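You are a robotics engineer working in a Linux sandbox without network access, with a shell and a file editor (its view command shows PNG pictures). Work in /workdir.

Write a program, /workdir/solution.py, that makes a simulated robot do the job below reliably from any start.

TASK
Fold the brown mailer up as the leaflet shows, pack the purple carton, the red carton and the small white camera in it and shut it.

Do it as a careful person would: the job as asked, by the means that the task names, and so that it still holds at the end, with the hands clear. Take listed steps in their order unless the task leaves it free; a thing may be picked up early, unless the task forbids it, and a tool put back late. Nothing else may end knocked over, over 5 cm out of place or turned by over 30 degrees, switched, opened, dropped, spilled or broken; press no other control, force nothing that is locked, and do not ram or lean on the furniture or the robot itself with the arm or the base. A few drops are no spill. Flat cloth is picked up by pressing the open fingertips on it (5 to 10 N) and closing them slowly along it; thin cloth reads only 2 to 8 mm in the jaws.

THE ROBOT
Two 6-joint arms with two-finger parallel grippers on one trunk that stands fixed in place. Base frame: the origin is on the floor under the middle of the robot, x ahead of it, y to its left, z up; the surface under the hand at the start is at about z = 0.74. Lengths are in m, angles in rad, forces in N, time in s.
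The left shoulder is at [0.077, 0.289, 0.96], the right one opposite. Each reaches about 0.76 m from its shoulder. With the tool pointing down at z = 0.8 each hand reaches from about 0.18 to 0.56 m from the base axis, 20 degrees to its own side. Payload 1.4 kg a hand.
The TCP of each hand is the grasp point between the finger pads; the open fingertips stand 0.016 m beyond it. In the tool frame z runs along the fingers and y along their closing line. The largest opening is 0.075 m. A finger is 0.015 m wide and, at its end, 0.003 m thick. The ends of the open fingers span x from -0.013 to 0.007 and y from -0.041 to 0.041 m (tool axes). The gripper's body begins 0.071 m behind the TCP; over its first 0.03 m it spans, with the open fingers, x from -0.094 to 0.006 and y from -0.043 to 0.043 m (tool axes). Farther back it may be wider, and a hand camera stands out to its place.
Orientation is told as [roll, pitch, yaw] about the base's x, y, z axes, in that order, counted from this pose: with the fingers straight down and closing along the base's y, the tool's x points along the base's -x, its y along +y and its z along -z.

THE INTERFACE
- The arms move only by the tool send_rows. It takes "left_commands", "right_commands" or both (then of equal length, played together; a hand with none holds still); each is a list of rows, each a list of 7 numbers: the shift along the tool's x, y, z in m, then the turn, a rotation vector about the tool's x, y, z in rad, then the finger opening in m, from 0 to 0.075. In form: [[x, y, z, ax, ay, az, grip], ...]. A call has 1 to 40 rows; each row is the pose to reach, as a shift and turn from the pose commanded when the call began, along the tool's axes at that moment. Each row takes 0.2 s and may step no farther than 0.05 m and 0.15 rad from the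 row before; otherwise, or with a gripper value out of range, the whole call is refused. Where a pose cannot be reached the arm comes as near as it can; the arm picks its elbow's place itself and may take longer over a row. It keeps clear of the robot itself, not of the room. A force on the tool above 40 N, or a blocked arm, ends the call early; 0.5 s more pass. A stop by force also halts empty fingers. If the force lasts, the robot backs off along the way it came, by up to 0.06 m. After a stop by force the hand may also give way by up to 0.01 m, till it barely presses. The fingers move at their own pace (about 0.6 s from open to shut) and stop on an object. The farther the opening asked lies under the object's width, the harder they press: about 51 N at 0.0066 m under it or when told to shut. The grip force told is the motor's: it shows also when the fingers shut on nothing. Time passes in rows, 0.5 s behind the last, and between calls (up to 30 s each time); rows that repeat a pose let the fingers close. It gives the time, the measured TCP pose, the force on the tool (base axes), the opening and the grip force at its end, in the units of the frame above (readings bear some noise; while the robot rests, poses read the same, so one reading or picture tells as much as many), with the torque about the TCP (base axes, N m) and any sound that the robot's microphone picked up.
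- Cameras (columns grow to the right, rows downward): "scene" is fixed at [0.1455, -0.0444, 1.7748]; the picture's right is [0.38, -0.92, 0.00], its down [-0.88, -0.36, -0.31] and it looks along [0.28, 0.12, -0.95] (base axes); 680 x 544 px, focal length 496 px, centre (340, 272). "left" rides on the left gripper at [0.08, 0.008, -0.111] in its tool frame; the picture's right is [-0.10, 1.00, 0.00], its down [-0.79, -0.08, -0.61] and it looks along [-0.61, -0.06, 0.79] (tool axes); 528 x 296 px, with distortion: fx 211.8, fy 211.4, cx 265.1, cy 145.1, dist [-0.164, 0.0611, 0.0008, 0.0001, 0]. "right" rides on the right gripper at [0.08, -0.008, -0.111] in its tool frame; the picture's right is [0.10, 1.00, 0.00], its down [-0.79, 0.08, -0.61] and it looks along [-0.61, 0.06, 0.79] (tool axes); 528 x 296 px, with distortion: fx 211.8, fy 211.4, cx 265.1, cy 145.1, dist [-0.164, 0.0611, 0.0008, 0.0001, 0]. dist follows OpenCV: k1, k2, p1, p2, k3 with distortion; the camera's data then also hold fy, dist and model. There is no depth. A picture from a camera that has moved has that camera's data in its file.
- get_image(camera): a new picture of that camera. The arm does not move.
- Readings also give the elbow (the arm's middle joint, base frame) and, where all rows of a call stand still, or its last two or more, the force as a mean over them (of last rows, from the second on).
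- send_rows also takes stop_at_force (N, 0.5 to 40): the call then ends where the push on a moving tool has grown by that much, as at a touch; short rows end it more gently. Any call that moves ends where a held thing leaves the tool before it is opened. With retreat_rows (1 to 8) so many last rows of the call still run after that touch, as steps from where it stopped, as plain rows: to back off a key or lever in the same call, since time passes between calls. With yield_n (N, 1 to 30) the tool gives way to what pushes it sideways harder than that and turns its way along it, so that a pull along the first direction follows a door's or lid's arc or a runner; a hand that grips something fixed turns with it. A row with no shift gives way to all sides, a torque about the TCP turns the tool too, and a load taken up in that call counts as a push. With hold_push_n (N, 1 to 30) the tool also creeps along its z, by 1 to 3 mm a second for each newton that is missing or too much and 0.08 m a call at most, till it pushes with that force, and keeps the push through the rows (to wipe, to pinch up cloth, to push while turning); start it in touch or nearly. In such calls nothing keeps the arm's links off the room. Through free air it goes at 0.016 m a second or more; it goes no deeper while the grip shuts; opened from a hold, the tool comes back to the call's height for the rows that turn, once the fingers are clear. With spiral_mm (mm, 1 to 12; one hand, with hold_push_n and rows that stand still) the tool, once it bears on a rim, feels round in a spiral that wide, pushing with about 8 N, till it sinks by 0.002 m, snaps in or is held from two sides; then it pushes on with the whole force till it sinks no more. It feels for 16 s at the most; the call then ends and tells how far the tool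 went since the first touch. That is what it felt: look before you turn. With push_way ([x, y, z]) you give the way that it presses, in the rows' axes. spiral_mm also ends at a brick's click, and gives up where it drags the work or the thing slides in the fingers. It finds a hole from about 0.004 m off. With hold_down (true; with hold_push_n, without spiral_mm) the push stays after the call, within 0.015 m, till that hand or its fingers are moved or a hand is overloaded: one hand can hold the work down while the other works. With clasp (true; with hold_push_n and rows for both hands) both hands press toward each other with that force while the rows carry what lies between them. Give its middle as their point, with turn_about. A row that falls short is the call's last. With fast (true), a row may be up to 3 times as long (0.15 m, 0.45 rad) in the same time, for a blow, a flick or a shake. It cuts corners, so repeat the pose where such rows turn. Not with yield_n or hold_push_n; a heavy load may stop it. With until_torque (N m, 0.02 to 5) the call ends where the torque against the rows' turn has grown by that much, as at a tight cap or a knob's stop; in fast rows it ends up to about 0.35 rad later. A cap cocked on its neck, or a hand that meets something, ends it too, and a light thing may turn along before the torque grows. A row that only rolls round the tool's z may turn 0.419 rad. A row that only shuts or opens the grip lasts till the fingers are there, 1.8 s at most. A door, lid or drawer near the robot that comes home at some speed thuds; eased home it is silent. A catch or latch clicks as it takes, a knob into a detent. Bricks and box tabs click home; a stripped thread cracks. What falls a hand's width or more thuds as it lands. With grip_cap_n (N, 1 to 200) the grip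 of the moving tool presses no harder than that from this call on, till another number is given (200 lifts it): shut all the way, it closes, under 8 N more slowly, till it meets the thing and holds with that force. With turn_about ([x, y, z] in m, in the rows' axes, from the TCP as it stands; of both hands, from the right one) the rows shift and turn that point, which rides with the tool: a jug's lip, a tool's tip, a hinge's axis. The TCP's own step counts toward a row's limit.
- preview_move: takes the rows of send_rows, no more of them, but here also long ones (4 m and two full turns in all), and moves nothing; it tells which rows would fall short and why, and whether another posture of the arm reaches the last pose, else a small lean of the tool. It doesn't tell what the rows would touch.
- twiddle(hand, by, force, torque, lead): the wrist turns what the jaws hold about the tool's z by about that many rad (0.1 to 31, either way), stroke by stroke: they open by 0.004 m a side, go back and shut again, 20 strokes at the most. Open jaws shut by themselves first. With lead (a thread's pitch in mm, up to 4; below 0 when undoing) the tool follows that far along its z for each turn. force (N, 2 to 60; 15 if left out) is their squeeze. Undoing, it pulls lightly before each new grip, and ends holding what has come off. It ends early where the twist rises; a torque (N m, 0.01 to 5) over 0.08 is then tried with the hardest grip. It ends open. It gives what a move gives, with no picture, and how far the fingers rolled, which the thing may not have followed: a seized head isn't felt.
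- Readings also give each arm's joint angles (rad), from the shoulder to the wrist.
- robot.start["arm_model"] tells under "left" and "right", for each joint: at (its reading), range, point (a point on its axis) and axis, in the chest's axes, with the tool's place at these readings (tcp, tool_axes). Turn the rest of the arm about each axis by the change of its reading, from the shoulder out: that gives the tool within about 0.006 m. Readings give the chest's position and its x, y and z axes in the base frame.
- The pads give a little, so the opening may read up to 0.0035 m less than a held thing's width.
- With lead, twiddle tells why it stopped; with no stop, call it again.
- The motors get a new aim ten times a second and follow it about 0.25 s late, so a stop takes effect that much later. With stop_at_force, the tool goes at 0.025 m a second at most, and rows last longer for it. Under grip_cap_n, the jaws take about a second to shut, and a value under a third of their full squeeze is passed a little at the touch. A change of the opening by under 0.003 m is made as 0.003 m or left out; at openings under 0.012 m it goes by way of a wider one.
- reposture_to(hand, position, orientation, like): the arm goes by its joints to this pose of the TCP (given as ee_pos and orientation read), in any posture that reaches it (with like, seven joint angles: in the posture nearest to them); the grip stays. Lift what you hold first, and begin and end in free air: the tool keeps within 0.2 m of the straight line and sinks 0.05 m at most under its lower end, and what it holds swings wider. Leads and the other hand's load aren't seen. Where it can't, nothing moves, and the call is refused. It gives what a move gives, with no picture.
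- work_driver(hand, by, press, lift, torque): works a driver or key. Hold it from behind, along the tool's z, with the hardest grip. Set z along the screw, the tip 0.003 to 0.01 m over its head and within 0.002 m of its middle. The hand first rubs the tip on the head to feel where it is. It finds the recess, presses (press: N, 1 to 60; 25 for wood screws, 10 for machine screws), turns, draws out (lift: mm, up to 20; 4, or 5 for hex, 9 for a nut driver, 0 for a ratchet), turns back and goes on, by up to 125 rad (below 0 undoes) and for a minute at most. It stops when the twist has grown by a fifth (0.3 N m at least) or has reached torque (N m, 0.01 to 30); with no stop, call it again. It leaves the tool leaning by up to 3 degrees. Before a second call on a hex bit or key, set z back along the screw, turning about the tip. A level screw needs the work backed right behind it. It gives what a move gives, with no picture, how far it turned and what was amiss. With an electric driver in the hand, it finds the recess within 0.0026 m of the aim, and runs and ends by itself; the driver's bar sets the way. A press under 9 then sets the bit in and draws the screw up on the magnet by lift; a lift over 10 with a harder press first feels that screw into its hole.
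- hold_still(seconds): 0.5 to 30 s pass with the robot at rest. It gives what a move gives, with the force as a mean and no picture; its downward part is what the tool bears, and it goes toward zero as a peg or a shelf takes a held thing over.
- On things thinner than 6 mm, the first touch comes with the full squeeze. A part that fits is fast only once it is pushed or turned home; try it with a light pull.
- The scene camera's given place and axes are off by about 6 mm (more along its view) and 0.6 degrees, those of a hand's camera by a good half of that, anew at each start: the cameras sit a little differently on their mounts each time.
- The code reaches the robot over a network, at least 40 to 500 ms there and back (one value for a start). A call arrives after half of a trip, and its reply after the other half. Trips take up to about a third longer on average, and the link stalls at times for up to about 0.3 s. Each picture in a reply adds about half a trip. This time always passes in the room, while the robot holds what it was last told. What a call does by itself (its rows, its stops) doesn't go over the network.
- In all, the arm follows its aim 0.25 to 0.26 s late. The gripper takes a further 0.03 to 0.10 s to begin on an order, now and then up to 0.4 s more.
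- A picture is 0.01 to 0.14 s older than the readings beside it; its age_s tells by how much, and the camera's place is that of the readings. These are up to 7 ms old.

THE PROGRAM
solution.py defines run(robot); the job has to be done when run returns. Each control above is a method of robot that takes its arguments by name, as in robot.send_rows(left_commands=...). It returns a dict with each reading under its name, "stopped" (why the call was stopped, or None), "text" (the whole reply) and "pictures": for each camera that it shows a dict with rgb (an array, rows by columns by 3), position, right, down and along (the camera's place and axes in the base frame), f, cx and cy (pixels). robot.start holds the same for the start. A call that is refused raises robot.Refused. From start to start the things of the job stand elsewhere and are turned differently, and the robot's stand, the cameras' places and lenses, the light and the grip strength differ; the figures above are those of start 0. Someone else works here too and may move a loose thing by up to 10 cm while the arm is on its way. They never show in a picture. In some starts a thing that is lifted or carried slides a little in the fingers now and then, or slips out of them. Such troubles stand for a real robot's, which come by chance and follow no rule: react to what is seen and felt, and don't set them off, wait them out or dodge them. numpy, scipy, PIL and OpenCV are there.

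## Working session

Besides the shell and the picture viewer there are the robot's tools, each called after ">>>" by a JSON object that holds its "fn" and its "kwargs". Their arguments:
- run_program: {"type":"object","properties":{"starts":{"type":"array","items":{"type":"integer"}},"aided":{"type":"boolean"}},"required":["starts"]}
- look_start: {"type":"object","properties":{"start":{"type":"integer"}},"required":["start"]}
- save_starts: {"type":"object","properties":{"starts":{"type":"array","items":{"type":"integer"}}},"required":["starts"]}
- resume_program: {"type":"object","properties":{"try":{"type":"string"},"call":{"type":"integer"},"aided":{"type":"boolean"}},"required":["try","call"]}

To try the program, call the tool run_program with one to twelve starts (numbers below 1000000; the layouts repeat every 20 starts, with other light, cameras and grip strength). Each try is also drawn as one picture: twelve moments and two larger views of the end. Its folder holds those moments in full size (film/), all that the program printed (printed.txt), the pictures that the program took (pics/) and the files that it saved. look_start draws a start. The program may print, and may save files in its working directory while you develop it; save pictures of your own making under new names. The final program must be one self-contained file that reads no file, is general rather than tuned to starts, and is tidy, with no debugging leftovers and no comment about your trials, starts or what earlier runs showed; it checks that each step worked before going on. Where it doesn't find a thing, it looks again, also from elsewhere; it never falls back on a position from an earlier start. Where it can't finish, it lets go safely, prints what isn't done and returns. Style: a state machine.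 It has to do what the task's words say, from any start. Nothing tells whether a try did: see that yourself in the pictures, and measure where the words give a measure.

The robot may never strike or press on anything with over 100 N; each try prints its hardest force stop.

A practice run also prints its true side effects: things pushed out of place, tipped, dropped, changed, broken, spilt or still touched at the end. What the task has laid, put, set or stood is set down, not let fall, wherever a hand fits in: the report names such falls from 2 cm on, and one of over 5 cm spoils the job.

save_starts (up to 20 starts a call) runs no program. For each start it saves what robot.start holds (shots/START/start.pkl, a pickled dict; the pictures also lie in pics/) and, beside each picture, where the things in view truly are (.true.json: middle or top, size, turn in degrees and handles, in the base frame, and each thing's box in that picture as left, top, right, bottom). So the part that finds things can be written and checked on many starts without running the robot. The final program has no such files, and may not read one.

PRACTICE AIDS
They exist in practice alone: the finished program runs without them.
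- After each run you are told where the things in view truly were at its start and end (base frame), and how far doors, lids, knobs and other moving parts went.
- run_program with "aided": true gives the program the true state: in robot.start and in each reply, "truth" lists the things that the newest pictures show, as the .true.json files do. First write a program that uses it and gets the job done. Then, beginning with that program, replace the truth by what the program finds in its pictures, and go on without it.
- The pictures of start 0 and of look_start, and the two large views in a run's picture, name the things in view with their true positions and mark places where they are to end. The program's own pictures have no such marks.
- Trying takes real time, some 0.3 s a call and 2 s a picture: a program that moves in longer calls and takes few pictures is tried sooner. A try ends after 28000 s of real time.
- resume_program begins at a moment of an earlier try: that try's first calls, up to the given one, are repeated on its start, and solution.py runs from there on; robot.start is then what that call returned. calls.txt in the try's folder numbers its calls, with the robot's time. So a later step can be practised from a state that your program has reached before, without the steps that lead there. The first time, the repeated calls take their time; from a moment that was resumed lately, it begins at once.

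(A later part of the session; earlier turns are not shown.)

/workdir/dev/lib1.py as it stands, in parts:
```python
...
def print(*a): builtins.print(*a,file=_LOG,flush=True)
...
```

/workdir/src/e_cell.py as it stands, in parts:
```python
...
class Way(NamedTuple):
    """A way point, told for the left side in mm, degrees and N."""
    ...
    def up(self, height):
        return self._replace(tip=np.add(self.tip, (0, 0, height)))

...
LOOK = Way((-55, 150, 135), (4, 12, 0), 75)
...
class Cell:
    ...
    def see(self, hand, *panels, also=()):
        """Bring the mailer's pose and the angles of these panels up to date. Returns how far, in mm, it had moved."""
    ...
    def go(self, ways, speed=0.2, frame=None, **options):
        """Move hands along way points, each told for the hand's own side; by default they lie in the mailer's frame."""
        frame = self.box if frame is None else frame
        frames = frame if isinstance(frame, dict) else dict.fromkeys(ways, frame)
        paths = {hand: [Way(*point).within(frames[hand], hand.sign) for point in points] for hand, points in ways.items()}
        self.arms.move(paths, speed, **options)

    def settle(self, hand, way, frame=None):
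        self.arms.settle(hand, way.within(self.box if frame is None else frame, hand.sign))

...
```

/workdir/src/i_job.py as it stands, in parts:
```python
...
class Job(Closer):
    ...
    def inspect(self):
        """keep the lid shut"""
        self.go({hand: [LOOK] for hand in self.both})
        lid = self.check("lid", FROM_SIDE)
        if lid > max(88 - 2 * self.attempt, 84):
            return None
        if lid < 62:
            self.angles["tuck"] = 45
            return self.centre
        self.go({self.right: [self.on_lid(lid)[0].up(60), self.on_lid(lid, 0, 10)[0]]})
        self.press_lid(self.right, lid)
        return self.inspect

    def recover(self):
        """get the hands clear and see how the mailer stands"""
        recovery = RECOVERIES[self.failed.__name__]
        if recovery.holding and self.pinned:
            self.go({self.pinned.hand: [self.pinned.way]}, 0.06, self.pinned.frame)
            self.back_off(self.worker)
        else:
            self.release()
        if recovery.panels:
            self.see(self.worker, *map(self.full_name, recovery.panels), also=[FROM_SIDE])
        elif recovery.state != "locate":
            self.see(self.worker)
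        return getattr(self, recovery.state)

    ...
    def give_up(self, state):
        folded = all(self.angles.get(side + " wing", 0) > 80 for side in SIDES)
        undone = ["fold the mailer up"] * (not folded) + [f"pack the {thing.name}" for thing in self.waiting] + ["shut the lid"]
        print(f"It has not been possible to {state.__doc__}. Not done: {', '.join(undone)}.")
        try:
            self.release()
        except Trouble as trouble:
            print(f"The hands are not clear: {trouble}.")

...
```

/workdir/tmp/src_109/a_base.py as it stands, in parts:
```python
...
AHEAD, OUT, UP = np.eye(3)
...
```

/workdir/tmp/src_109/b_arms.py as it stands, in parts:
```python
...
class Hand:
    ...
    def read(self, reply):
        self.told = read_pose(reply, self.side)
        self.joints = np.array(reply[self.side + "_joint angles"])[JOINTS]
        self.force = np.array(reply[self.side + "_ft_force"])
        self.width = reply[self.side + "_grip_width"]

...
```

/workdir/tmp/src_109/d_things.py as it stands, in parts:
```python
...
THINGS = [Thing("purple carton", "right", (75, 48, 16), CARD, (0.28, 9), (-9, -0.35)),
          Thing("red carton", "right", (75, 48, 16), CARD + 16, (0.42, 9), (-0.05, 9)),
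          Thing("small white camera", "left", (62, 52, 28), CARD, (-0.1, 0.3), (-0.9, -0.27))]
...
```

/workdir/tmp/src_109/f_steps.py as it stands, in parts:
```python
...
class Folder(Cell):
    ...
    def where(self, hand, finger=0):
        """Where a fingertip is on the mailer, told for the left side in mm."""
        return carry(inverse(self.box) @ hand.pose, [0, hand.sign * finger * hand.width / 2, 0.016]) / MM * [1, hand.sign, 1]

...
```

```bash
cd /workdir; python3 - <<'EOF'
import glob,re
for f in sorted(glob.glob('runs/*/out.txt')):
    run=int(f.split('/')[1].split('_')[0])
    if run<90: continue
    st='';locked={};lines=open(f).read().split('\n');cur={}
    for i,l in enumerate(lines):
        if l.startswith('CK'):
            prev=st; st=l.split()[1]
            if prev.startswith('side_lock') and st.startswith('ears_in'): locked[prev.split('_')[2][0]]=1
        for s,v in re.findall(r'\b([lr])T=(\d+)',l):
            v=int(v)
            if s in locked and v<cur.get(s,0): print(f.split('/')[1],st,s,cur.get(s),'->',v,'|',l.strip()[:110])
            cur[s]=v
EOF
sed -n 392,470p src/f_steps.py; sed -n 1,60p src/h_lid.py
```

```text
092_start21 wing_l r 90 -> 88 | leave_wall 352 r[-20 150 115] e[1 1 -1] w29.7 F-1  rT=88
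092_start21 wing_r l 92 -> 90 | pinch 360 l[-8 100 54] e[-2 1 -5] w8.8 F2  lT=90
092_start21 centre_l l 90 -> 88 | pinch 482 l[-8 100 54] e[-3 2 -3] w9.1 F0  lT=88 linner=92
092_start22 side_over_l r 92 -> 90 | drive 297 l[-10 91 85] e[-5 -5 -2] w24.0 F6  rT=90 lT=48
092_start22 wing_r l 90 -> 88 | leave_wall 343 l[-20 150 115] e[-1 0 0] w29.8 F-1  lT=88
092_start22 wing_l r 90 -> 88 | leave_wall 368 r[-20 150 115] e[0 -0 1] w29.8 F-2  rT=88
092_start23 wing_r r 91 -> 89 | drive 343 r[45 134 121] e[-2 -1 -2] w0.0 F-1  rT=89 rW=18
092_start23 wing_r l 91 -> 89 | leave_wall 352 l[-20 150 115] e[-0 0 -2] w29.8 F0  lT=89
092_start25 wing_l r 86 -> 84 | see 345 l[-55 150 135] e[-3 1 -2] w75.0 F-1  rT=84
092_start27 wing_l r 92 -> 90 | leave_wall 356 r[-20 150 115] e[1 -1 1] w29.7 F-1  rT=90
092_start28 wing_r l 91 -> 89 | leave_wall 370 l[-20 150 115] e[-0 0 -1] w29.9 F-2  lT=89
094_start23 side_lock_r l 92 -> 90 | let_go 333 l[0 98 105] e[-0 1 -0] w26.5 F-1  lT=90
094_start23 centre_l l 90 -> 88 | leave_wall 492 l[-20 150 115] e[-0 1 -0] w30.1 F-2  lT=88
094_start24 wing_l r 90 -> 88 | leave_wall 349 r[-20 150 115] e[0 -0 -0] w29.7 F-2  rT=88
094_start24 centre_l l 85 -> 82 | leave_wall 475 l[-20 150 115] e[-0 1 0] w30.2 F-1  lT=82
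094_start26 wing_l r 92 -> 90 | pinch 404 r[-8 100 54] e[-3 1 -4] w8.9 F1  rT=90 rinner=90
094_start26 centre_l r 90 -> 88 | bring 578 r[-8 100 54] e[0 4 -3] w9.0 F2  rT=88 rinner=93 box+[-19 48 -1 -1 0] purcar+[-20 48 0 -1 -1] redcar+
094_start26 centre_l r 88 -> 86 | leave_wall 580 r[-20 150 115] e[-0 0 1] w30.0 F-2  rT=86
094_start29 side_lock_l r 94 -> 92 | let_go 446 r[0 98 105] e[0 -1 -1] w26.4 F-0  rT=92 box+[4 4 2 3 1]
094_start29 centre_l r 92 -> 90 | leave_wall 639 r[-20 150 115] e[-1 -1 1] w30.0 F-2  rT=90
094_start30 wing_r l 91 -> 89 | leave_wall 340 l[-20 150 115] e[-2 1 -1] w29.6 F-1  lT=89
096_start30 wing_r l 91 -> 88 | leave_wall 381 l[-20 150 115] e[-1 -0 0] w29.6 F-2  lT=88
096_start36 wing_r l 91 -> 89 | leave_wall 414 l[-20 150 115] e[-1 0 1] w29.7 F-2  lT=89
097_start31 side_lock_l r 94 -> 92 | let_go 392 r[0 98 105] e[-2 -0 -0] w26.4 F-3  rT=92
099_start33 wing_r l 92 -> 90 | leave_wall 462 l[-20 150 115] e[-1 1 -1] w29.9 F-1  lT=90 linner=90
099_start35 wing_l r 95 -> 93 | leave_wall 507 r[-20 150 115] e[-0 -0 0] w29.6 F-1  rT=93
099_start35 wing_r l 93 -> 91 | leave_wall 531 l[-20 150 115] e[1 0 0] w29.6 F-1  lT=91
099_start35 centre_l l 91 -> 89 | bring 639 l[-8 100 54] e[-0 8 -3] w9.2 F1  lT=89 linner=91 box+[-5 -47 0 0 0] purcar+[-3 -46 0 2 0] redcar+[-2
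103_start32 wing_l r 91 -> 89 | leave_wall 393 r[-20 150 115] e[1 0 2] w29.6 F-2  rT=89
103_start37 centre_l l 89 -> 87 | leave_wall 479 l[-20 150 115] e[-1 -1 1] w30.1 F-1  lT=87
103_start39 centre_l l 91 -> 89 | leave_wall 469 l[-20 150 115] e[1 0 -0] w30.2 F-3  lT=89
103_start40 wing_l r 90 -> 88 | leave_wall 320 r[-20 150 115] e[0 -1 2] w29.8 F-1  rT=88
103_start40 wing_r l 93 -> 91 | leave_wall 347 l[-20 150 115] e[0 -0 1] w29.8 F-2  lT=91
103_start41 wing_r l 90 -> 88 | leave_wall 393 l[-20 150 115] e[-2 0 -2] w29.8 F-0  lT=88 box+[-3 -1 -1 -1 0]
103_start41 centre_l l 88 -> 85 | bring 504 l[-8 100 54] e[-2 6 -4] w9.3 F1  lT=85 linner=96 box+[-12 -94 1 0 0] purcar+[-12 -93 0 1 -1] redcar+
106_start47 wing_r l 95 -> 92 | leave_wall 334 l[-20 150 115] e[-0 -2 1] w29.8 F-2  lT=92
106_start47 wing_l r 91 -> 89 | leave_wall 361 r[-20 150 115] e[-1 -1 0] w29.8 F-2  rT=89
106_start48 wing_r l 93 -> 91 | leave_wall 349 l[-20 150 115] e[1 -0 0] w29.7 F-1  lT=91
106_start49 wing_l r 91 -> 89 | leave_wall 366 r[-20 150 115] e[0 -1 -0] w29.5 F-1  rT=89
106_start50 wing_l r 90 -> 88 | leave_wall 323 r[-20 150 115] e[1 -0 1] w29.8 F-2  rT=88
106_start50 wing_r l 89 -> 87 | leave_wall 349 l[-20 150 115] e[-1 -0 2] w29.6 F-2  lT=87
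106_start51 wing_l r 91 -> 89 | leave_wall 367 r[-20 150 115] e[1 0 0] w29.8 F-2  rT=89
106_start53 wing_r l 92 -> 90 | leave_wall 386 l[-20 150 115] e[0 -0 -1] w29.7 F-1  lT=90
106_start56 wing_r l 93 -> 91 | leave_wall 342 l[-20 150 115] e[-1 1 -1] w29.6 F-2  lT=91
109_start1023 wing_l r 92 -> 90 | leave_wall 327 r[-20 150 115] e[-1 -1 -3] w29.8 F-2  rT=90
109_start1023 wing_r l 90 -> 88 | leave_wall 352 l[-20 150 115] e[1 -0 -1] w29.8 F1  lT=88
109_start1029 wing_l r 92 -> 90 | leave_wall 381 r[-20 150 115] e[-0 0 0] w29.7 F-2  rT=90
109_start57 wing_r l 92 -> 90 | leave_wall 382 l[-20 150 115] e[1 -1 0] w29.8 F-2  lT=90 linner=90
109_start58 wing_l r 90 -> 88 | leave_wall 320 r[-20 150 115] e[0 -1 1] w29.8 F-2  rT=88 lid=-1
109_start58 wing_r l 91 -> 89 | leave_wall 344 l[-20 150 115] e[-2 -1 -0] w29.8 F-2  lT=89 lid=-1
109_start59 wing_r l 91 -> 89 | leave_wall 376 l[-20 150 115] e[1 -2 0] w29.9 F-1  lT=89
109_start63 centre_l l 93 -> 90 | leave_wall 451 l[-20 150 115] e[3 -1 -0] w30.2 F-2  lT=90
109_start64 wing_r l 91 -> 89 | leave_wall 384 l[-20 150 115] e[1 -1 1] w29.6 F-2  lid=-1 linner=91 lT=89
109_start64 centre_l l 89 -> 87 | leave_wall 492 l[-20 150 115] e[1 -0 1] w30.3 F-1  lT=87
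109_start66 wing_l r 90 -> 88 | leave_wall 370 r[-20 150 115] e[-0 1 1] w29.6 F-2  rT=88 box+[-3 2 -1 0 0]
109_start69 side_lock_l r 92 -> 90 | let_go 331 r[0 98 105] e[0 -1 -1] w25.4 F-1  rT=90 box+[3 -1 0 1 0]
109_start72 wing_l r 91 -> 89 | leave_wall 372 r[-20 150 115] e[-0 0 0] w29.7 F-2  rT=89
109_start75 centre_l l 91 -> 89 | leave_wall 479 l[-20 150 115] e[1 -1 1] w30.1 F-2  lT=89
    def let_go(self, pinned):
        """Open the jaws that hold a wall and draw them out upward."""
        hand = pinned.hand
        here = Way(self.where(hand), pinned.way.angles, 26)
        self.go({hand: [here._replace(opening=hand.width / MM, grip=0)]}, 0.1)
        self.go({hand: [here, here._replace(tip=(0, 98, 105), angles=(24, 0, 0))]}, 0.12, grip_cap_n=200)


# ---------------------------------------------------------------- the lid

# The tuck flap's way into the mailer: the lid's angle and its own, the fingers' pitch and opening, and both torques in N mm.
TUCK = np.array([(2, 0, 2, 0, 60, 0), (4, 20, 24, 0, 100, 220), (4, 40, 44, 0, 100, 220), (3, 60, 63, 0, 90, 220), (2, 78, 80, 0, 80, 220),
                 (6, 88, 74, 28, 150, 200), (12, 98, 66, 38, 220, 200), (19, 106, 58, 38, 230, 200), (27, 113, 52, 38, 230, 200),
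                 (35, 120, 48, 38, 230, 200), (43, 125, 48, 38, 230, 200), (50, 122, 50, 0, 230, 140), (57, 119, 53, 0, 230, 120),
                 (64, 116, 56, 0, 230, 110)])
PINCHED = 4     # up to this step the flap lies between the jaws


class Closer(Packer):
    def hold_wall(self, hand, force=200):
        """Pinch a side wall near the front and press the mailer to the table by it."""
        across = Way((-8, 100, 54), (52, 0, 0), 34)
        self.go({hand: [across._replace(tip=(-20, 110, 125), angles=(35, 0, 0)), across._replace(tip=(-12, 100, 86))]})
        self.go({hand: [across]}, 0.08)
        pinch = across._replace(opening=10, grip=0)
        self.pinch(hand, pinch, force)
        if not 4 < hand.width / MM < 16:
            raise Trouble(f"the {hand.side} wall is not between the fingers")
        self.hold(hand, pinch._replace(push=-5 * UP))

    def bring(self, hand, place):
        """Slide the folded mailer to a place by one of its side walls."""
        self.hold_wall(hand, 20)
        eased = self.pinned.way._replace(push=-1 * UP)
        self.go({hand: [eased]}, 0.06)
        self.box = place
        self.go({hand: [eased]}, 0.06, rest=2)
        self.leave_wall(hand)

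    def leave_wall(self, hand):
        self.pinned = None
        here = Way(self.where(hand), (52, 0, 0), 30)
        self.go({hand: [here._replace(opening=10, grip=0)]}, 0.1)
        self.go({hand: [here, here._replace(tip=(-14, 100, 90)), here._replace(tip=(-20, 150, 115), angles=(35, 10, 0))]}, 0.12)

    def fold_wing(self, hand, last=170):
        """Fold a wing flat against the lid with a fingertip, so that it springs back to about a right angle."""

        def way(angle, extra=0.0):
            lean = np.interp(angle, (0, 20, 90, 140), (0, 6, 0, -8))
            point, onward = face("left wing", (132.5 + 50, 92 + 43), lid=lean, left_wing=angle)
            tilt = [np.interp(angle, (0, 90, 130, 170), values) for values in ((15, 22, 45, 52), (45, 42, 25, 15))]
            force = resistance(max(angle, 0), 111) / 43 * (angle > 0) + extra
            return Way(point - 5 * onward, (*tilt, 0), push=force * onward), onward

        behind = way(-15)[0]
        self.go({hand: [behind._replace(tip=(0, 200, 130), angles=(15, 30, 0)), behind._replace(tip=(80, 195, 140))]})
        self.settle(hand, behind)
        self.drive(hand, way, np.linspace(10, last, 12), rigid=True)
        self.work(hand, [way(last, -0.5)[0]], 0.08, rigid=True, rest=10)
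        back = [way(angle)[0]._replace(push=(0, 0, 0)) for angle in (150, 125, 100, 75)]
        self.work(hand, back + [back[-1]._replace(tip=(-10, 170, 135), angles=(25, 20, 0))], 0.14)

    @staticmethod
    def on_lid(angle, force=0.0, clear=0.0):
        """A fingertip on the lid's outer face, and the direction that shuts the lid."""
```

```bash
cd /workdir; cmp solution.py tmp/solution_111.py && echo "solution.py is the run-111 version"; grep -n -i "tip\|fin" dev/rep.py | head -12 | cut -c1-420; sed -n 58,175p src/h_lid.py; sed -n 1,50p src/i_job.py; sed -n 140,230p src/e_cell.py; sed -n 83,105p src/f_steps.py
```

```text
solution.py is the run-111 version
16:FING = [np.array(fsec(16, -5) + fsec(0, -12)), np.array(fsec(0, -12) + fsec(-8, -27) + fsec(-38, -55) + fsec(-58, -94) + fsec(-68, -94))]
35:            g = geom(n, [[*p, z] for p in o for z in (0, CARD * MM)], (110, 160, 205), f'density="190" friction="{muc}" contype="2" conaffinity="7"')
38:            ch = s.ch[h]; x = ''; T = ch.tool; P = ch.points; A = ch.axes; rob = 'contype="4" conaffinity="7" mass="0" friction=".65" priority="2"'; c = h[0].upper()
47:                x += ''.join(geom(f'{c}{"tip" if i == 0 else "fin"}{"+" if sg * SIDES[h] > 0 else "-"}', carry(T, p * [1, sg, 1] * MM), (60, 60, 60) if i else (40, 40, 120), rob) for i, p in enumerate(FING)) + '</body>'
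49:        st = 'contype="1" conaffinity="6"'
55:            w += f'<body name="{n}" pos="{S([p[0], p[1], TABLE + sz[2] / 2])}" euler="0 0 {p[2]}"><freejoint/>' + geom(n, boxpts(*[(-a / 2, a / 2) for a in sz]), (160, 60, 160), 'contype="2" conaffinity="7" mass=".04" friction=".5"') + '</body>'
80:            s.pid = np.array([(m.geom(a).id, m.geom(b).id) for a, b, _ in s.pairs]); s.d2 = mujoco.MjData(m); s.arm = [n for n in L + R if n[1:4] != 'tip']
96:            if g < (.004 if 'fin' in n else .012): s.gaps[n + '~table'] = min(s.gaps.get(n + '~table', 99), g * 1000)
144:        t = f'    box {B[0, 3] * 1000:.0f} {B[1, 3] * 1000:.0f} z{(B[2, 3] - TABLE) * 1000:.0f} yaw {rv[2]:.0f} | {t} | ' + ' '.join(f'{sh(k)}:{v:.0f}' for k, v in s.cons.items() if not (k[1:4] == 'tip' and k.endswith('/base') and v < 30) and (k[0] in 'LR' or v > 2.5)) + ''.join(f' !{k}={v:.0f}' for k, v in s.gaps.items())
188:        finally:
192:    import multiprocessing
193:    with multiprocessing.Pool(2) as p:
    @staticmethod
    def on_lid(angle, force=0.0, clear=0.0):
        """A fingertip on the lid's outer face, and the direction that shuts the lid."""
        point, onward = face("lid", (132.5 + 62, 45), lid=angle)
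        return Way(point + (3, 0, 2) - clear * onward, (3, 48, 0), push=force * onward), onward

    def tuck_in(self, hand, other):
        """Turn the tuck flap down between the jaws, then push it in with one fingertip while the other hand leans the lid."""
        v = -32     # in line with the other hand, or the two pushes would turn the mailer

        def ways(step, radius, extras=(0, 0)):
            lid, tuck, pitch, opening, lid_torque, tuck_torque = (np.interp(step, range(len(TUCK)), column) for column in TUCK.T)
            angles = (0, 45, -90, pitch)
            point, onward = face("tuck", (252 + radius, v), lid=lid, tuck=tuck)
            if step > PINCHED:
                force = tuck_torque / radius + extras[0]
                rest = lid_torque - force * (radius + 119.5 * np.cos(tuck * DEG))
                point -= np.interp(lid + tuck - pitch, (0, 70), (0, 4.5)) * onward
                return (Way(point, angles, opening, 1, force * onward), onward), self.on_lid(lid, max(rest, 0) / 62 + extras[1])
            lever = np.cross(point - on_panel("lid", (252, v), back=90, lid=lid), OUT)
            push = (lid_torque - tuck_torque) / 120 * face("lid", (252, 0), lid=lid)[1] - 4 * UP
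            pinch = Way(point + onward * CARD / 2, angles, push=push, twist=(push @ lever - tuck_torque) * OUT)
            return (pinch, 0 * UP), (self.on_lid(lid, 0, 4)[0], 0 * UP)

        pinch = ways(0, 44)[0][0]._replace(push=(0, 0, 0), twist=(0, 0, 0))
        astride = pinch._replace(opening=56)
        self.go({hand: [((-10, 170, 190), (15, 25, -45), 56), astride._replace(tip=(50, 150, 255)), astride._replace(tip=(55, v + 35, 270))],
                 other: [((20, 190, 125), (20, 25, 0)), ((105, 170, 160), (8, 40, 0)), self.on_lid(-10, 0, 12)[0]]}, grip_cap_n=200)
        self.go({hand: [astride], other: [self.on_lid(-4, 0, 7)[0]]}, 0.08)
        self.go({hand: [pinch] * 4})
        radius, extras = self.where(hand)[2] - on_panel("lid", (252, 0), back=90)[2], np.zeros(2)
        for first in range(len(TUCK) - 1):
            halfway, (work, lean) = ways(first + 0.5, radius, extras), ways(first + 1, radius, extras)
            self.go({hand: [halfway[0][0], work[0]], other: [halfway[1][0], lean[0]]}, 0.06)
            lags = np.array([(work[0].tip - self.where(hand, 1)) @ work[1], (lean[0].tip - self.where(other)) @ lean[1]])
            extras = np.clip(extras + (0.08, 0.15) * np.clip(lags, -12, 15), -2, 4)
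        last = work[0]._replace(push=(0, 0, 0))
        self.go({hand: [last, last._replace(tip=last.tip + (-25, 0, 18))], other: [self.on_lid(65, 4)[0]]}, 0.06)
        self.press_lid(other, 70)

    def press_lid(self, hand, first):
        """Press the lid home with a fingertip that is at it or just above it."""
        for angle in np.linspace(first, 92, 4):
            self.go({hand: [self.on_lid(angle, 6)[0]]}, 0.04)
        self.go({hand: [self.on_lid(92, 9)[0]]}, 0.04, rest=5)
        self.go({hand: [self.on_lid(90)[0], self.on_lid(90)[0].up(70)]}, 0.06, rest=10)


# ---------------------------------------------------------------- the job

FILLING_X = 0.405
SHUTTING = on_table(0.4, -0.005, 0)
ATTEMPTS = 12


class Recovery(NamedTuple):
    """What follows when a state has failed."""

    state: str              # the one to go on with
    panels: tuple = ()      # whose angles have to be seen anew
    holding: bool = False   # whether the hand that holds the mailer stays


RECOVERIES = {
    **dict.fromkeys(("locate", "square", "survey", "hold_flat"), Recovery("locate")),
    "crease_side": Recovery("crease_side", holding=True),
    "front_wall": Recovery("front_wall", ("front",), True),
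    "front_ear": Recovery("front_ear", ("front ear",), True),
    "make_room": Recovery("back_ear", holding=True),
    "back_ear": Recovery("back_ear", ("back ear",), True),
    "change_hands": Recovery("change_hands", holding=True),
    "hold_floor": Recovery("hold_floor", holding=True),
    "back_wall": Recovery("hold_floor", ("back",), True),
    **dict.fromkeys(("clamp", "walls_held"), Recovery("hold_floor", ("back",))),
    "ears_in": Recovery("ears_in", holding=True),
    **dict.fromkeys(("side_up", "side_over", "side_lock"), Recovery("ears_in", ("outer", "inner"), True)),
    "move_out": Recovery("wing"),
    "wing": Recovery("wing", ("wing",)),
    **dict.fromkeys(("pick", "place", "count_in"), Recovery("count_in")),
    "centre": Recovery("centre"),
    **dict.fromkeys(("shut", "inspect"), Recovery("inspect", ("lid",))),
}


class Job(Closer):
    """The states of the job. Each one acts, checks what came of it and returns the state that follows."""

    def __init__(self, robot):
        super().__init__(robot)
        self.first = self.second = None     # the hands, in the order in which their sides are folded
        self.clamp_shift = -1.0             # mm by which the jaws favour the back ear when they take both
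        self.locked = set()                 # the hands whose side is locked
        self.waiting = list(THINGS)
        self.attempt = 0                    # how often the present state has been tried before
        self.failed = None

class Folder(Cell):
    def pin(self, hand, way, force=PRESS):
        """Hold the mailer's bottom down with the closed fingers; only then does the other hand let go of it."""
        before = self.pinned
        if before and before.hand is hand:
            return
        self.go({hand: [Way((way.tip[0], way.tip[1] + 50, 118), (10, 20, 0.6 * way.angles[2])), way.up(56), way.up(10)]})
        self.go({hand: [way]}, 0.06)
        self.hold(hand, way._replace(push=-force * UP))
        if before:
            self.unpin(before)

    def hold(self, hand, way):
        """Make a hand the one that holds the mailer."""
        self.pinned, self.worker = Pin(hand, way, self.box), self.other(hand)
        self.go({hand: [way]}, 0.06)

    def unpin(self, pinned):
        """Lift the fingers off the mailer's bottom, or off the ear that they hold."""
        hand, hold, frame = pinned
        eased = hold._replace(push=(0, 0, 0), opening=20 * (hand.width > MM))
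        self.go({hand: [eased, eased.up(25), eased.up(70), Way((-10, 110, 122), (12, 17, 0.6 * hold.angles[2]))]}, frame=frame)
```

```bash
cd /workdir; sed -n 10,26p dev/rep.py | cut -c1-400; sed -n 1,78p src/f_steps.py | grep -n "def where" -A6; grep -n "def where" -A5 src/*.py; ls runs/111_start3003/pics | tail -6; cat runs/111_start3003/pics/$(ls runs/111_start3003/pics | grep json | tail -1); tail -3 runs/111_start3003/calls.txt; for f in runs/109_*/out.txt; do grep -A3 "CK inspect" $f | grep see; done
```

```text
def quat(R): return Rotation.from_matrix(R).as_quat()[[3, 0, 1, 2]]
def boxpts(x, y, z): return np.array([[a, b, c] for a in x for b in y for c in z], float)
def cyl(c, ax, r, h):
    ax = unit(ax); a = unit(np.cross(ax, [.3, .5, .8])); b = np.cross(ax, a)
    return np.array([np.array(c) + s * h * ax + r * (np.cos(t) * a + np.sin(t) * b) for s in (1, -1) for t in np.arange(10) * np.pi / 5])
def fsec(z, x0): t = 3 + (16 - z) * 22 / 84; return [(6.5 if z < 10 else 5.5, 0, z), (6.5 if z < 10 else 5.5, t, z), (x0, 0, z), (x0, min(t, 3 + (16 - z) * .12), z)]
FING = [np.array(fsec(16, -5) + fsec(0, -12)), np.array(fsec(0, -12) + fsec(-8, -27) + fsec(-38, -55) + fsec(-58, -94) + fsec(-68, -94))]
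BODY = {'rail': boxpts((-94, 6), (-43, 43), (-85, -70)), 'cyl': cyl((-44, 0, -141), (0, 0, 1), 31, 56), 'cam': boxpts((72, 102), (-20, 20), (-136, -106)), 'brk': boxpts((-14, 80), (-12, 12), (-140, -125))}
from scipy.optimize import nnls
def hulldist(A, B):
    c = A.mean(0); M = np.zeros((5, len(A) + len(B))); M[:3, :len(A)] = (A - c).T; M[:3, len(A):] = (c - B).T; M[3, :len(A)] = 10; M[4, len(A):] = 10
    return nnls(M, np.array([0, 0, 0, 10., 10]), maxiter=500)[1]
class Refused(Exception): pass
class Rep:
    Refused = Refused
    def __init__(s, box=(.35, .03, 0), angles={}, k=1.4, mu=.45, muc=.4, items=None, earbase=True, yt=-.358, xt=.353):
        s.my = {}; s.meshes = {}; s.col = {}; s.ch = {h: Chain(ST['arm_model'][h], np.array([0, 0, .96])) for h in SIDES}
src/f_steps.py:116:    def where(self, hand, finger=0):
src/f_steps.py-117-        """Where a fingertip is on the mailer, told for the left side in mm."""
src/f_steps.py-118-        return carry(inverse(self.box) @ hand.pose, [0, hand.sign * finger * hand.width / 2, 0.016]) / MM * [1, hand.sign, 1]
src/f_steps.py-119-
src/f_steps.py-120-    def towing(self):
src/f_steps.py-121-        """Where both hands' fingertips stand to draw the mailer over the table."""
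540_left.json
540_left.png
568_left.json
568_left.png
570_left.json
570_left.png
{"position": [0.3824, 0.2787, 0.9413], "right": [0.9972, 0.0605, -0.0444], "down": [0.0664, -0.4354, 0.8978], "along": [0.035, -0.8982, -0.4381], "f": 211.8, "cx": 265.1, "cy": 145.1, "fy": 211.4, "dist": [-0.164, 0.0611, 0.0008, 0.0001, 0], "model": "radial", "age_s": 0.036}518 834.8 s send_rows
519 834.8 s get_image
520 840.4 s send_rows
  see lid:93/91 m13 [0 -2 1] # 
  see lid:92/91 m12 [0 2 -0] # 
  see lid:94/91 m21 [2 1 0] # 
  see lid:91/91 m14 [1 0 0] # 
  see lid:90/91 m12 [-1 -1 0] # 
  see lid:92/91 m14 [1 0 1] # 
  see lid:92/91 m9 [2 -1 0] # 
  see lid:94/91 m12 [1 3 -0] # 
  see lid:90/91 m9 [2 -0 0] # 
  see lid:94/91 m16 [-1 -0 0] # 
  see lid:96/91 m11 [0 -1 -0] # 
  see lid:90/91 m10 [2 0 0] # 
```

```bash
cd /workdir; rm -rf tmp/src_111; cp -r src tmp/src_111; python3 - <<'EOF'
def sub(f, a, b):
    s = open(f).read(); assert s.count(a) == 1, (f, a, s.count(a)); open(f, 'w').write(s.replace(a, b))
open('src/h_lid.py', 'a').write('''
    def press_side(self, hand):
        """Press on a side wall's top, beside the shut lid. Returns whether the fingertips stayed on it."""
        top = Way((0, 97.5, 75), (0, 3, -45), 4)        # turned so, the fingers' ends span the wall
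        self.go({hand: [top._replace(tip=(-20, 120, 125), angles=(5, 10, -30)), top.up(25)]}, grip_cap_n=200)
        self.settle(hand, top.up(9))
        self.go({hand: [top, top._replace(push=-26 * UP)]}, 0.04, rest=8)
        _, v, z = self.where(hand) - top.tip
        self.go({hand: [top, top.up(35)]}, 0.08)
        self.go({hand: [LOOK]})
        return abs(v) < 7 and z > -10
''')
f = 'src/i_job.py'
sub(f, '''("shut", "inspect"), Recovery''', '''("shut", "inspect", "secure"), Recovery''')
sub(f, '''        self.waiting = list(THINGS)
''', '''        self.unsecured = list(self.both)    # those whose side has yet to be pressed home a last time
        self.waiting = list(THINGS)
''')
sub(f, '''            return None
        if lid < 62:''', '''            return self.secure if self.unsecured else None
        if lid < 62:''')
sub(f, '''    def recover(self):
''', '''    def secure(self):
        """press a side wall home again after the mailer has been held by it"""
        self.see(self.unsecured[0])
        if self.press_side(self.unsecured[0]):
            self.unsecured.pop(0)
        return self.secure if self.unsecured else self.inspect

    def recover(self):
''')
sub(f, '''        undone = ["fold the mailer up"] * (not folded) + [f"pack the {thing.name}" for thing in self.waiting] + ["shut the lid"]
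''', '''        undone = ["fold the mailer up"] * (not folded) + [f"pack the {thing.name}" for thing in self.waiting]
        undone.append("press the sides home" if state == self.secure else "shut the lid")
''')
EOF
sed -n 52,76p dev/rep.py | cut -c1-260; sed -n 168,200p dev/rep.py | cut -c1-260; cat dev/r4.py | head -20
```

```text
        w += geom('tray', boxpts((xt - .123, xt + .123), (yt + .677, yt + .94), (.74, .775)), (40, 80, 120), st) + geom('teal', boxpts((xt - .06, xt + .08), (yt + .72, yt + .9), (.74, .84)), (130, 130, 20), st)
        if 0: w += geom('leaflet', np.array([[xt + a, yt + b, c] for a, c in ((.28, .74), (.43, .995), (.43, .74)) for b in (.51, .94)]), (220, 220, 220), st)
        for n, (p, sz) in (items or {}).items():
            w += f'<body name="{n}" pos="{S([p[0], p[1], TABLE + sz[2] / 2])}" euler="0 0 {p[2]}"><freejoint/>' + geom(n, boxpts(*[(-a / 2, a / 2) for a in sz]), (160, 60, 160), 'contype="2" conaffinity="7" mass=".04" friction=".5"') + '</body>'
        w += panel('base') + arm('left') + arm('right')
        act = ''.join(f'<position joint="{h}{i}" kp="{KP[i]}" kv="{KP[i] * .07}"/>' for h in SIDES for i in range(6)) + ''.join(f'<position joint="{h}f1" kp="15000" forcerange="-100 100"/>' for h in SIDES)
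        eq = ''.join(f'<joint joint1="{h}f1" joint2="{h}f-1" solref=".004 1" solimp=".99 .999 .001"/>' for h in SIDES)
        ex = ''.join(f'<exclude body1="{h}{a}" body2="{h}{b}"/>' for h in SIDES for a, b in [(2, 5), (3, 5), ('f1', 'f-1'), (3, 'f1'), (3, 'f-1')])
        ex += ''.join(f'<exclude body1="base" body2="{h} {e} ear"/>' for h in SIDES for e in ('front', 'back') if not earbase)
        ex += ''.join(f'<exclude body1="{h} outer" body2="{h} inner"/>' for h in SIDES)
        ms = ''.join(f'<mesh name="{n}" vertex="{S(p)}"/>' for n, p in s.meshes.items())
        s.m = m = mujoco.MjModel.from_xml_string(f'<mujoco><compiler angle="radian"/><option timestep=".002" integrator="implicitfast" cone="elliptic" impratio="10"/><default><geom solref=".005 1" solimp=".98 .995 .0005"/></default><asset>{ms}</asset><worldbod
        s.d = d = mujoco.MjData(m); s.names = [n for n in PANELS if n != 'base']; s.qa = np.array([m.joint(n).qposadr[0] for n in s.names])
        s.ja = {h: np.array([m.joint(f'{h}{i}').qposadr[0] for i in range(6)]) for h in SIDES}
        d.joint('box').qpos = [box[0], box[1], TABLE, *quat(rot_z(box[2] * DEG))]
        a = np.array([angles.get(n, angles.get(n.split(' ', 1)[-1], 0)) for n in s.names]) * DEG; d.qpos[s.qa] = a; m.qpos_spring[s.qa] = a * .9; s.My = np.array([s.my[n] for n in s.names]); s.top = np.where(a > 0, a * .9 / .565 + 19 * DEG, 0); s.jid = [m.join
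        s.q = {h: s.ch[h].at.copy() for h in SIDES}; s.cmd = {h: s.ch[h].tool.copy() for h in SIDES}; s.g = {h: .075 for h in SIDES}; s.gn = dict(s.g); s.err = {h: np.eye(4) for h in SIDES}
        for h in SIDES:
            for sg in (1, -1): d.joint(f'{h}f{sg}').qpos = .0375
        s.y0 = 19 * DEG; s.u = np.zeros(12); s.cons = {}; s.gaps = {}; s.peak = np.zeros((2, len(s.names))); s.latched = set(); s.frames = []; s.hull = {n: ConvexHull(p) for n, p in s.meshes.items()}
        for h in SIDES:
            s.cmd[h] = pose([.27, SIDES[h] * .26, 1.0], DOWN); s.q[h] = s.ch[h].solve(s.cmd[h], s.ch[h].at); d.qpos[s.ja[h]] = s.q[h] - s.ch[h].at
        s.u = np.r_[[d.qpos[s.ja[h]] for h in SIDES]].ravel(); s.run(.1); s.start = dict(s.reply(), arm_model=ST['arm_model']); s.clear()
    def near(s):
        m = s.m
    for f in sorted(glob.glob('/workdir/src/[a-y]_*.py')) + ['/workdir/dev/dbg.py'] + [f'/workdir/dev/{e}.py' for e in extra]: exec(compile(open(f).read(), f, 'exec'), g)
    g['print'] = print; g['PLAY'][:] = 0; g['Hand'].bend = lambda s, j, h: np.zeros(6); return g
def one(a):
    import io, contextlib, traceback
    i, spec = a; out = io.StringIO()
    with contextlib.redirect_stdout(out):
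        g = load(sys.argv[1]); su = dict(g.get('SETUP', {})); b = list(su.get('box', (.355, .03, 0)))
        for kv in spec.split(','):
            if '=' not in kv: b[1] = float(kv)
            elif kv[:2] == 's=':
                sys.path.insert(0, '/workdir/dev'); from layouts import L; T = L[int(kv[2:])]; b[1] = T['brown mailer']['centre'][1]; su['yt'] = b[1] - .39
                su['items'] = {n: ((max(T[n]['centre'][0], .485), T[n]['centre'][1], (T[n]['yaw'] + 90) * DEG), sz) for n, sz in (('purple carton', (.075, .048, .016)), ('red carton', (.075, .048, .016)), ('small white camera', (.062, .052, .028)))}
            elif kv[:2] == 'x=': b[0] = float(kv[2:])
            elif kv[:4] == 'yaw=': b[2] = float(kv[4:])
            elif kv[0].isupper(): g[kv.split('=')[0]] = eval(kv.split('=')[1])
            else: su[kv.split('=')[0]] = eval(kv.split('=')[1].replace(';', ','))
        if g.get('BOXED') and g.get('FROM') in ('wing', 'fill', 'shut') and 'angles' not in su: su['angles'] = dict(g['BOXED'], wing=0 if g['FROM'] == 'wing' else 92)
        su.update(box=b); su.setdefault('yt', b[1] - .39); r = Rep(**su); print('==', spec)
        try: g['run'](r)
        except (g['Trouble'], AssertionError) as e: print('TROUBLE', e, [f.lineno for f in traceback.extract_tb(e.__traceback__) if 'src/f' in f.filename or 'dev/r' in f.filename][1:])
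        finally:
            if i == 0: r.save(g.get('COLS', 4))
if __name__ == '__main__':
    with multiprocessing.Pool(2) as p:
        for o in p.imap(one, list(enumerate(sys.argv[2:] or ['0.04']))): print(o, end='')
SETUP=dict(box=(.375,.04,0),angles={'front':79}); FIRST=0; VIEWS=((200,30),); TRACE=False
def run(robot):
    c=Dev(robot); c.begin(); h,o=c.both[::-1] if FIRST else c.both
    c.go({h:[((0,170,150),(0,20,-60),60)],o:[((0,150,150),(0,20,0),0)]})
    c.pin(o,10,25,(0,35,0)); c.go({h:[((-70,145,120),(6,0,0),36)]})
    c.fold_front_ear(h); c.note('rest*'); c.refresh()
    c.go({h:[((-12,190,100),(18,0,0),75,-1)]})
    print(c.prise(h,INNER_WALL)); c.note('set*'); c.refresh(); c.roll_side(h)
```

```bash
cd /workdir; cat > dev/e42.py <<'EOF'
FROM = 'secure'; STOP = 'inspect'
SETUP = dict(box=(.40, 0, 0), angles={n: 90 for n in ('front', 'back', 'front ear', 'back ear', 'outer', 'top', 'inner', 'wing', 'lid', 'tuck')})
EOF
timeout 500 python3 dev/rep.py e42 0.0 0.04,x=0.44,yaw=-5 -0.04,x=0.36,yaw=5 2>&1 | cut -c1-260 | grep -v "^ *see"
```

```text
multiprocessing.pool.RemoteTraceback: 
"""
Traceback (most recent call last):
  File "/workdir/dev/rep.py", line 186, in one
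    try: g['run'](r)
         ~~~~~~~~^^^
  File "/workdir/src/i_job.py", line 398, in run
    job.run(job.locate)
    ~~~~~~~^^^^^^^^^^^^
  File "/workdir/src/i_job.py", line 392, in run
    state = self.step(state)
  File "/workdir/src/i_job.py", line 377, in step
    return state()
  File "/workdir/src/i_job.py", line 70, in locate
    sightings = self.sight()
  File "/workdir/src/e_cell.py", line 75, in sight
    view = self.arms.look(hand.side)
  File "/workdir/src/b_arms.py", line 197, in look
    return View(self.robot.get_image(camera=camera)["pictures"][camera], self.hands.get(camera))
                ^^^^^^^^^^^^^^^^^^^^
AttributeError: 'Rep' object has no attribute 'get_image'
"""

The above exception was the direct cause of the following exception:

Traceback (most recent call last):
  File "/workdir/dev/rep.py", line 194, in <module>
    for o in p.imap(one, list(enumerate(sys.argv[2:] or ['0.04']))): print(o, end='')
             ~~~~~~^^^^^^^^^^^^^^^^^^^^^^^^^^^^^^^^^^^^^^^^^^^^^^^^
AttributeError: 'Rep' object has no attribute 'get_image'
```

```bash
cd /workdir; sed -n 164,169p dev/rep.py | cut -c1-400; ls src; tail -c 600 dev/dbg.py; cat dev/go.py; ls -la dev/e42.py dev/go.py
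```

```text
            fr = s.frames + [s.frames[0] * 0] * (-len(s.frames) % cols); cv2.imwrite('/workdir/tmp/a.png', np.vstack([np.hstack(fr[i:i + cols]) for i in range(0, len(fr), cols)]))
def load(*extra):
    import glob
    g = {}; os.chdir('/workdir/tmp')
    for f in sorted(glob.glob('/workdir/src/[a-y]_*.py')) + ['/workdir/dev/dbg.py'] + [f'/workdir/dev/{e}.py' for e in extra]: exec(compile(open(f).read(), f, 'exec'), g)
    g['print'] = print; g['PLAY'][:] = 0; g['Hand'].bend = lambda s, j, h: np.zeros(6); return g
a_base.py
b_arms.py
c_model.py
d_calib.py
d_fit.py
d_things.py
e_cell.py
f_steps.py
g_pack.py
h_lid.py
i_job.py
report())
            if name == 'locate': s.box = s.bench = s.robot.base(); s.lane = s.box[1, 3]; return s.hold_flat
            if name == 'make_room': return s.back_ear
        else: s.ck(tag)
        if STOP and tag.startswith(STOP): raise StopIteration
        if name == 'hold_flat' and 'brown mailer' in s.tr and not s.rep: s.tbox = s.truebox(); s.box0 = s.box; print('  belief', I(gap(s.tbox, s.box)[[0, 1, 5]] * [1000, 1000, 57.3]), 'bench', I([*s.bench[:2, 3] / MM, rotvec(s.bench[:3, :3])[2] / DEG]))
        if HOOK: state = HOOK(s, tag, state) or state
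        return Job.step(s, state)
def run(robot):
    c = Dev(robot); state = c.locate
    if c.at:
        state = getattr(c, c.state)
        for h in c.both:
            if not h.push.any(): c.arms.anchor(h, h.command)
    if FROM:
        c.box = c.robot.base(); c.lane = c.box[1, 3]; c.first, c.second = c.both; c.angles = {n: a for n, a in c.robot.angles().items() if a}; c.go({h: [LOOK] for h in c.both}); state = getattr(c, FROM)
    try: c.run(state); builtins.print('END', c.state)
    except StopIteration: pass
    except Exception: import traceback; print('TROUBLE', traceback.format_exc()); builtins.print('BUG', traceback.format_exc()[-250:])
-rw-r--r-- 1 agent agent 180 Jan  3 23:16 dev/e42.py
-rw-r--r-- 1 agent agent 624 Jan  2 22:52 dev/go.py
```

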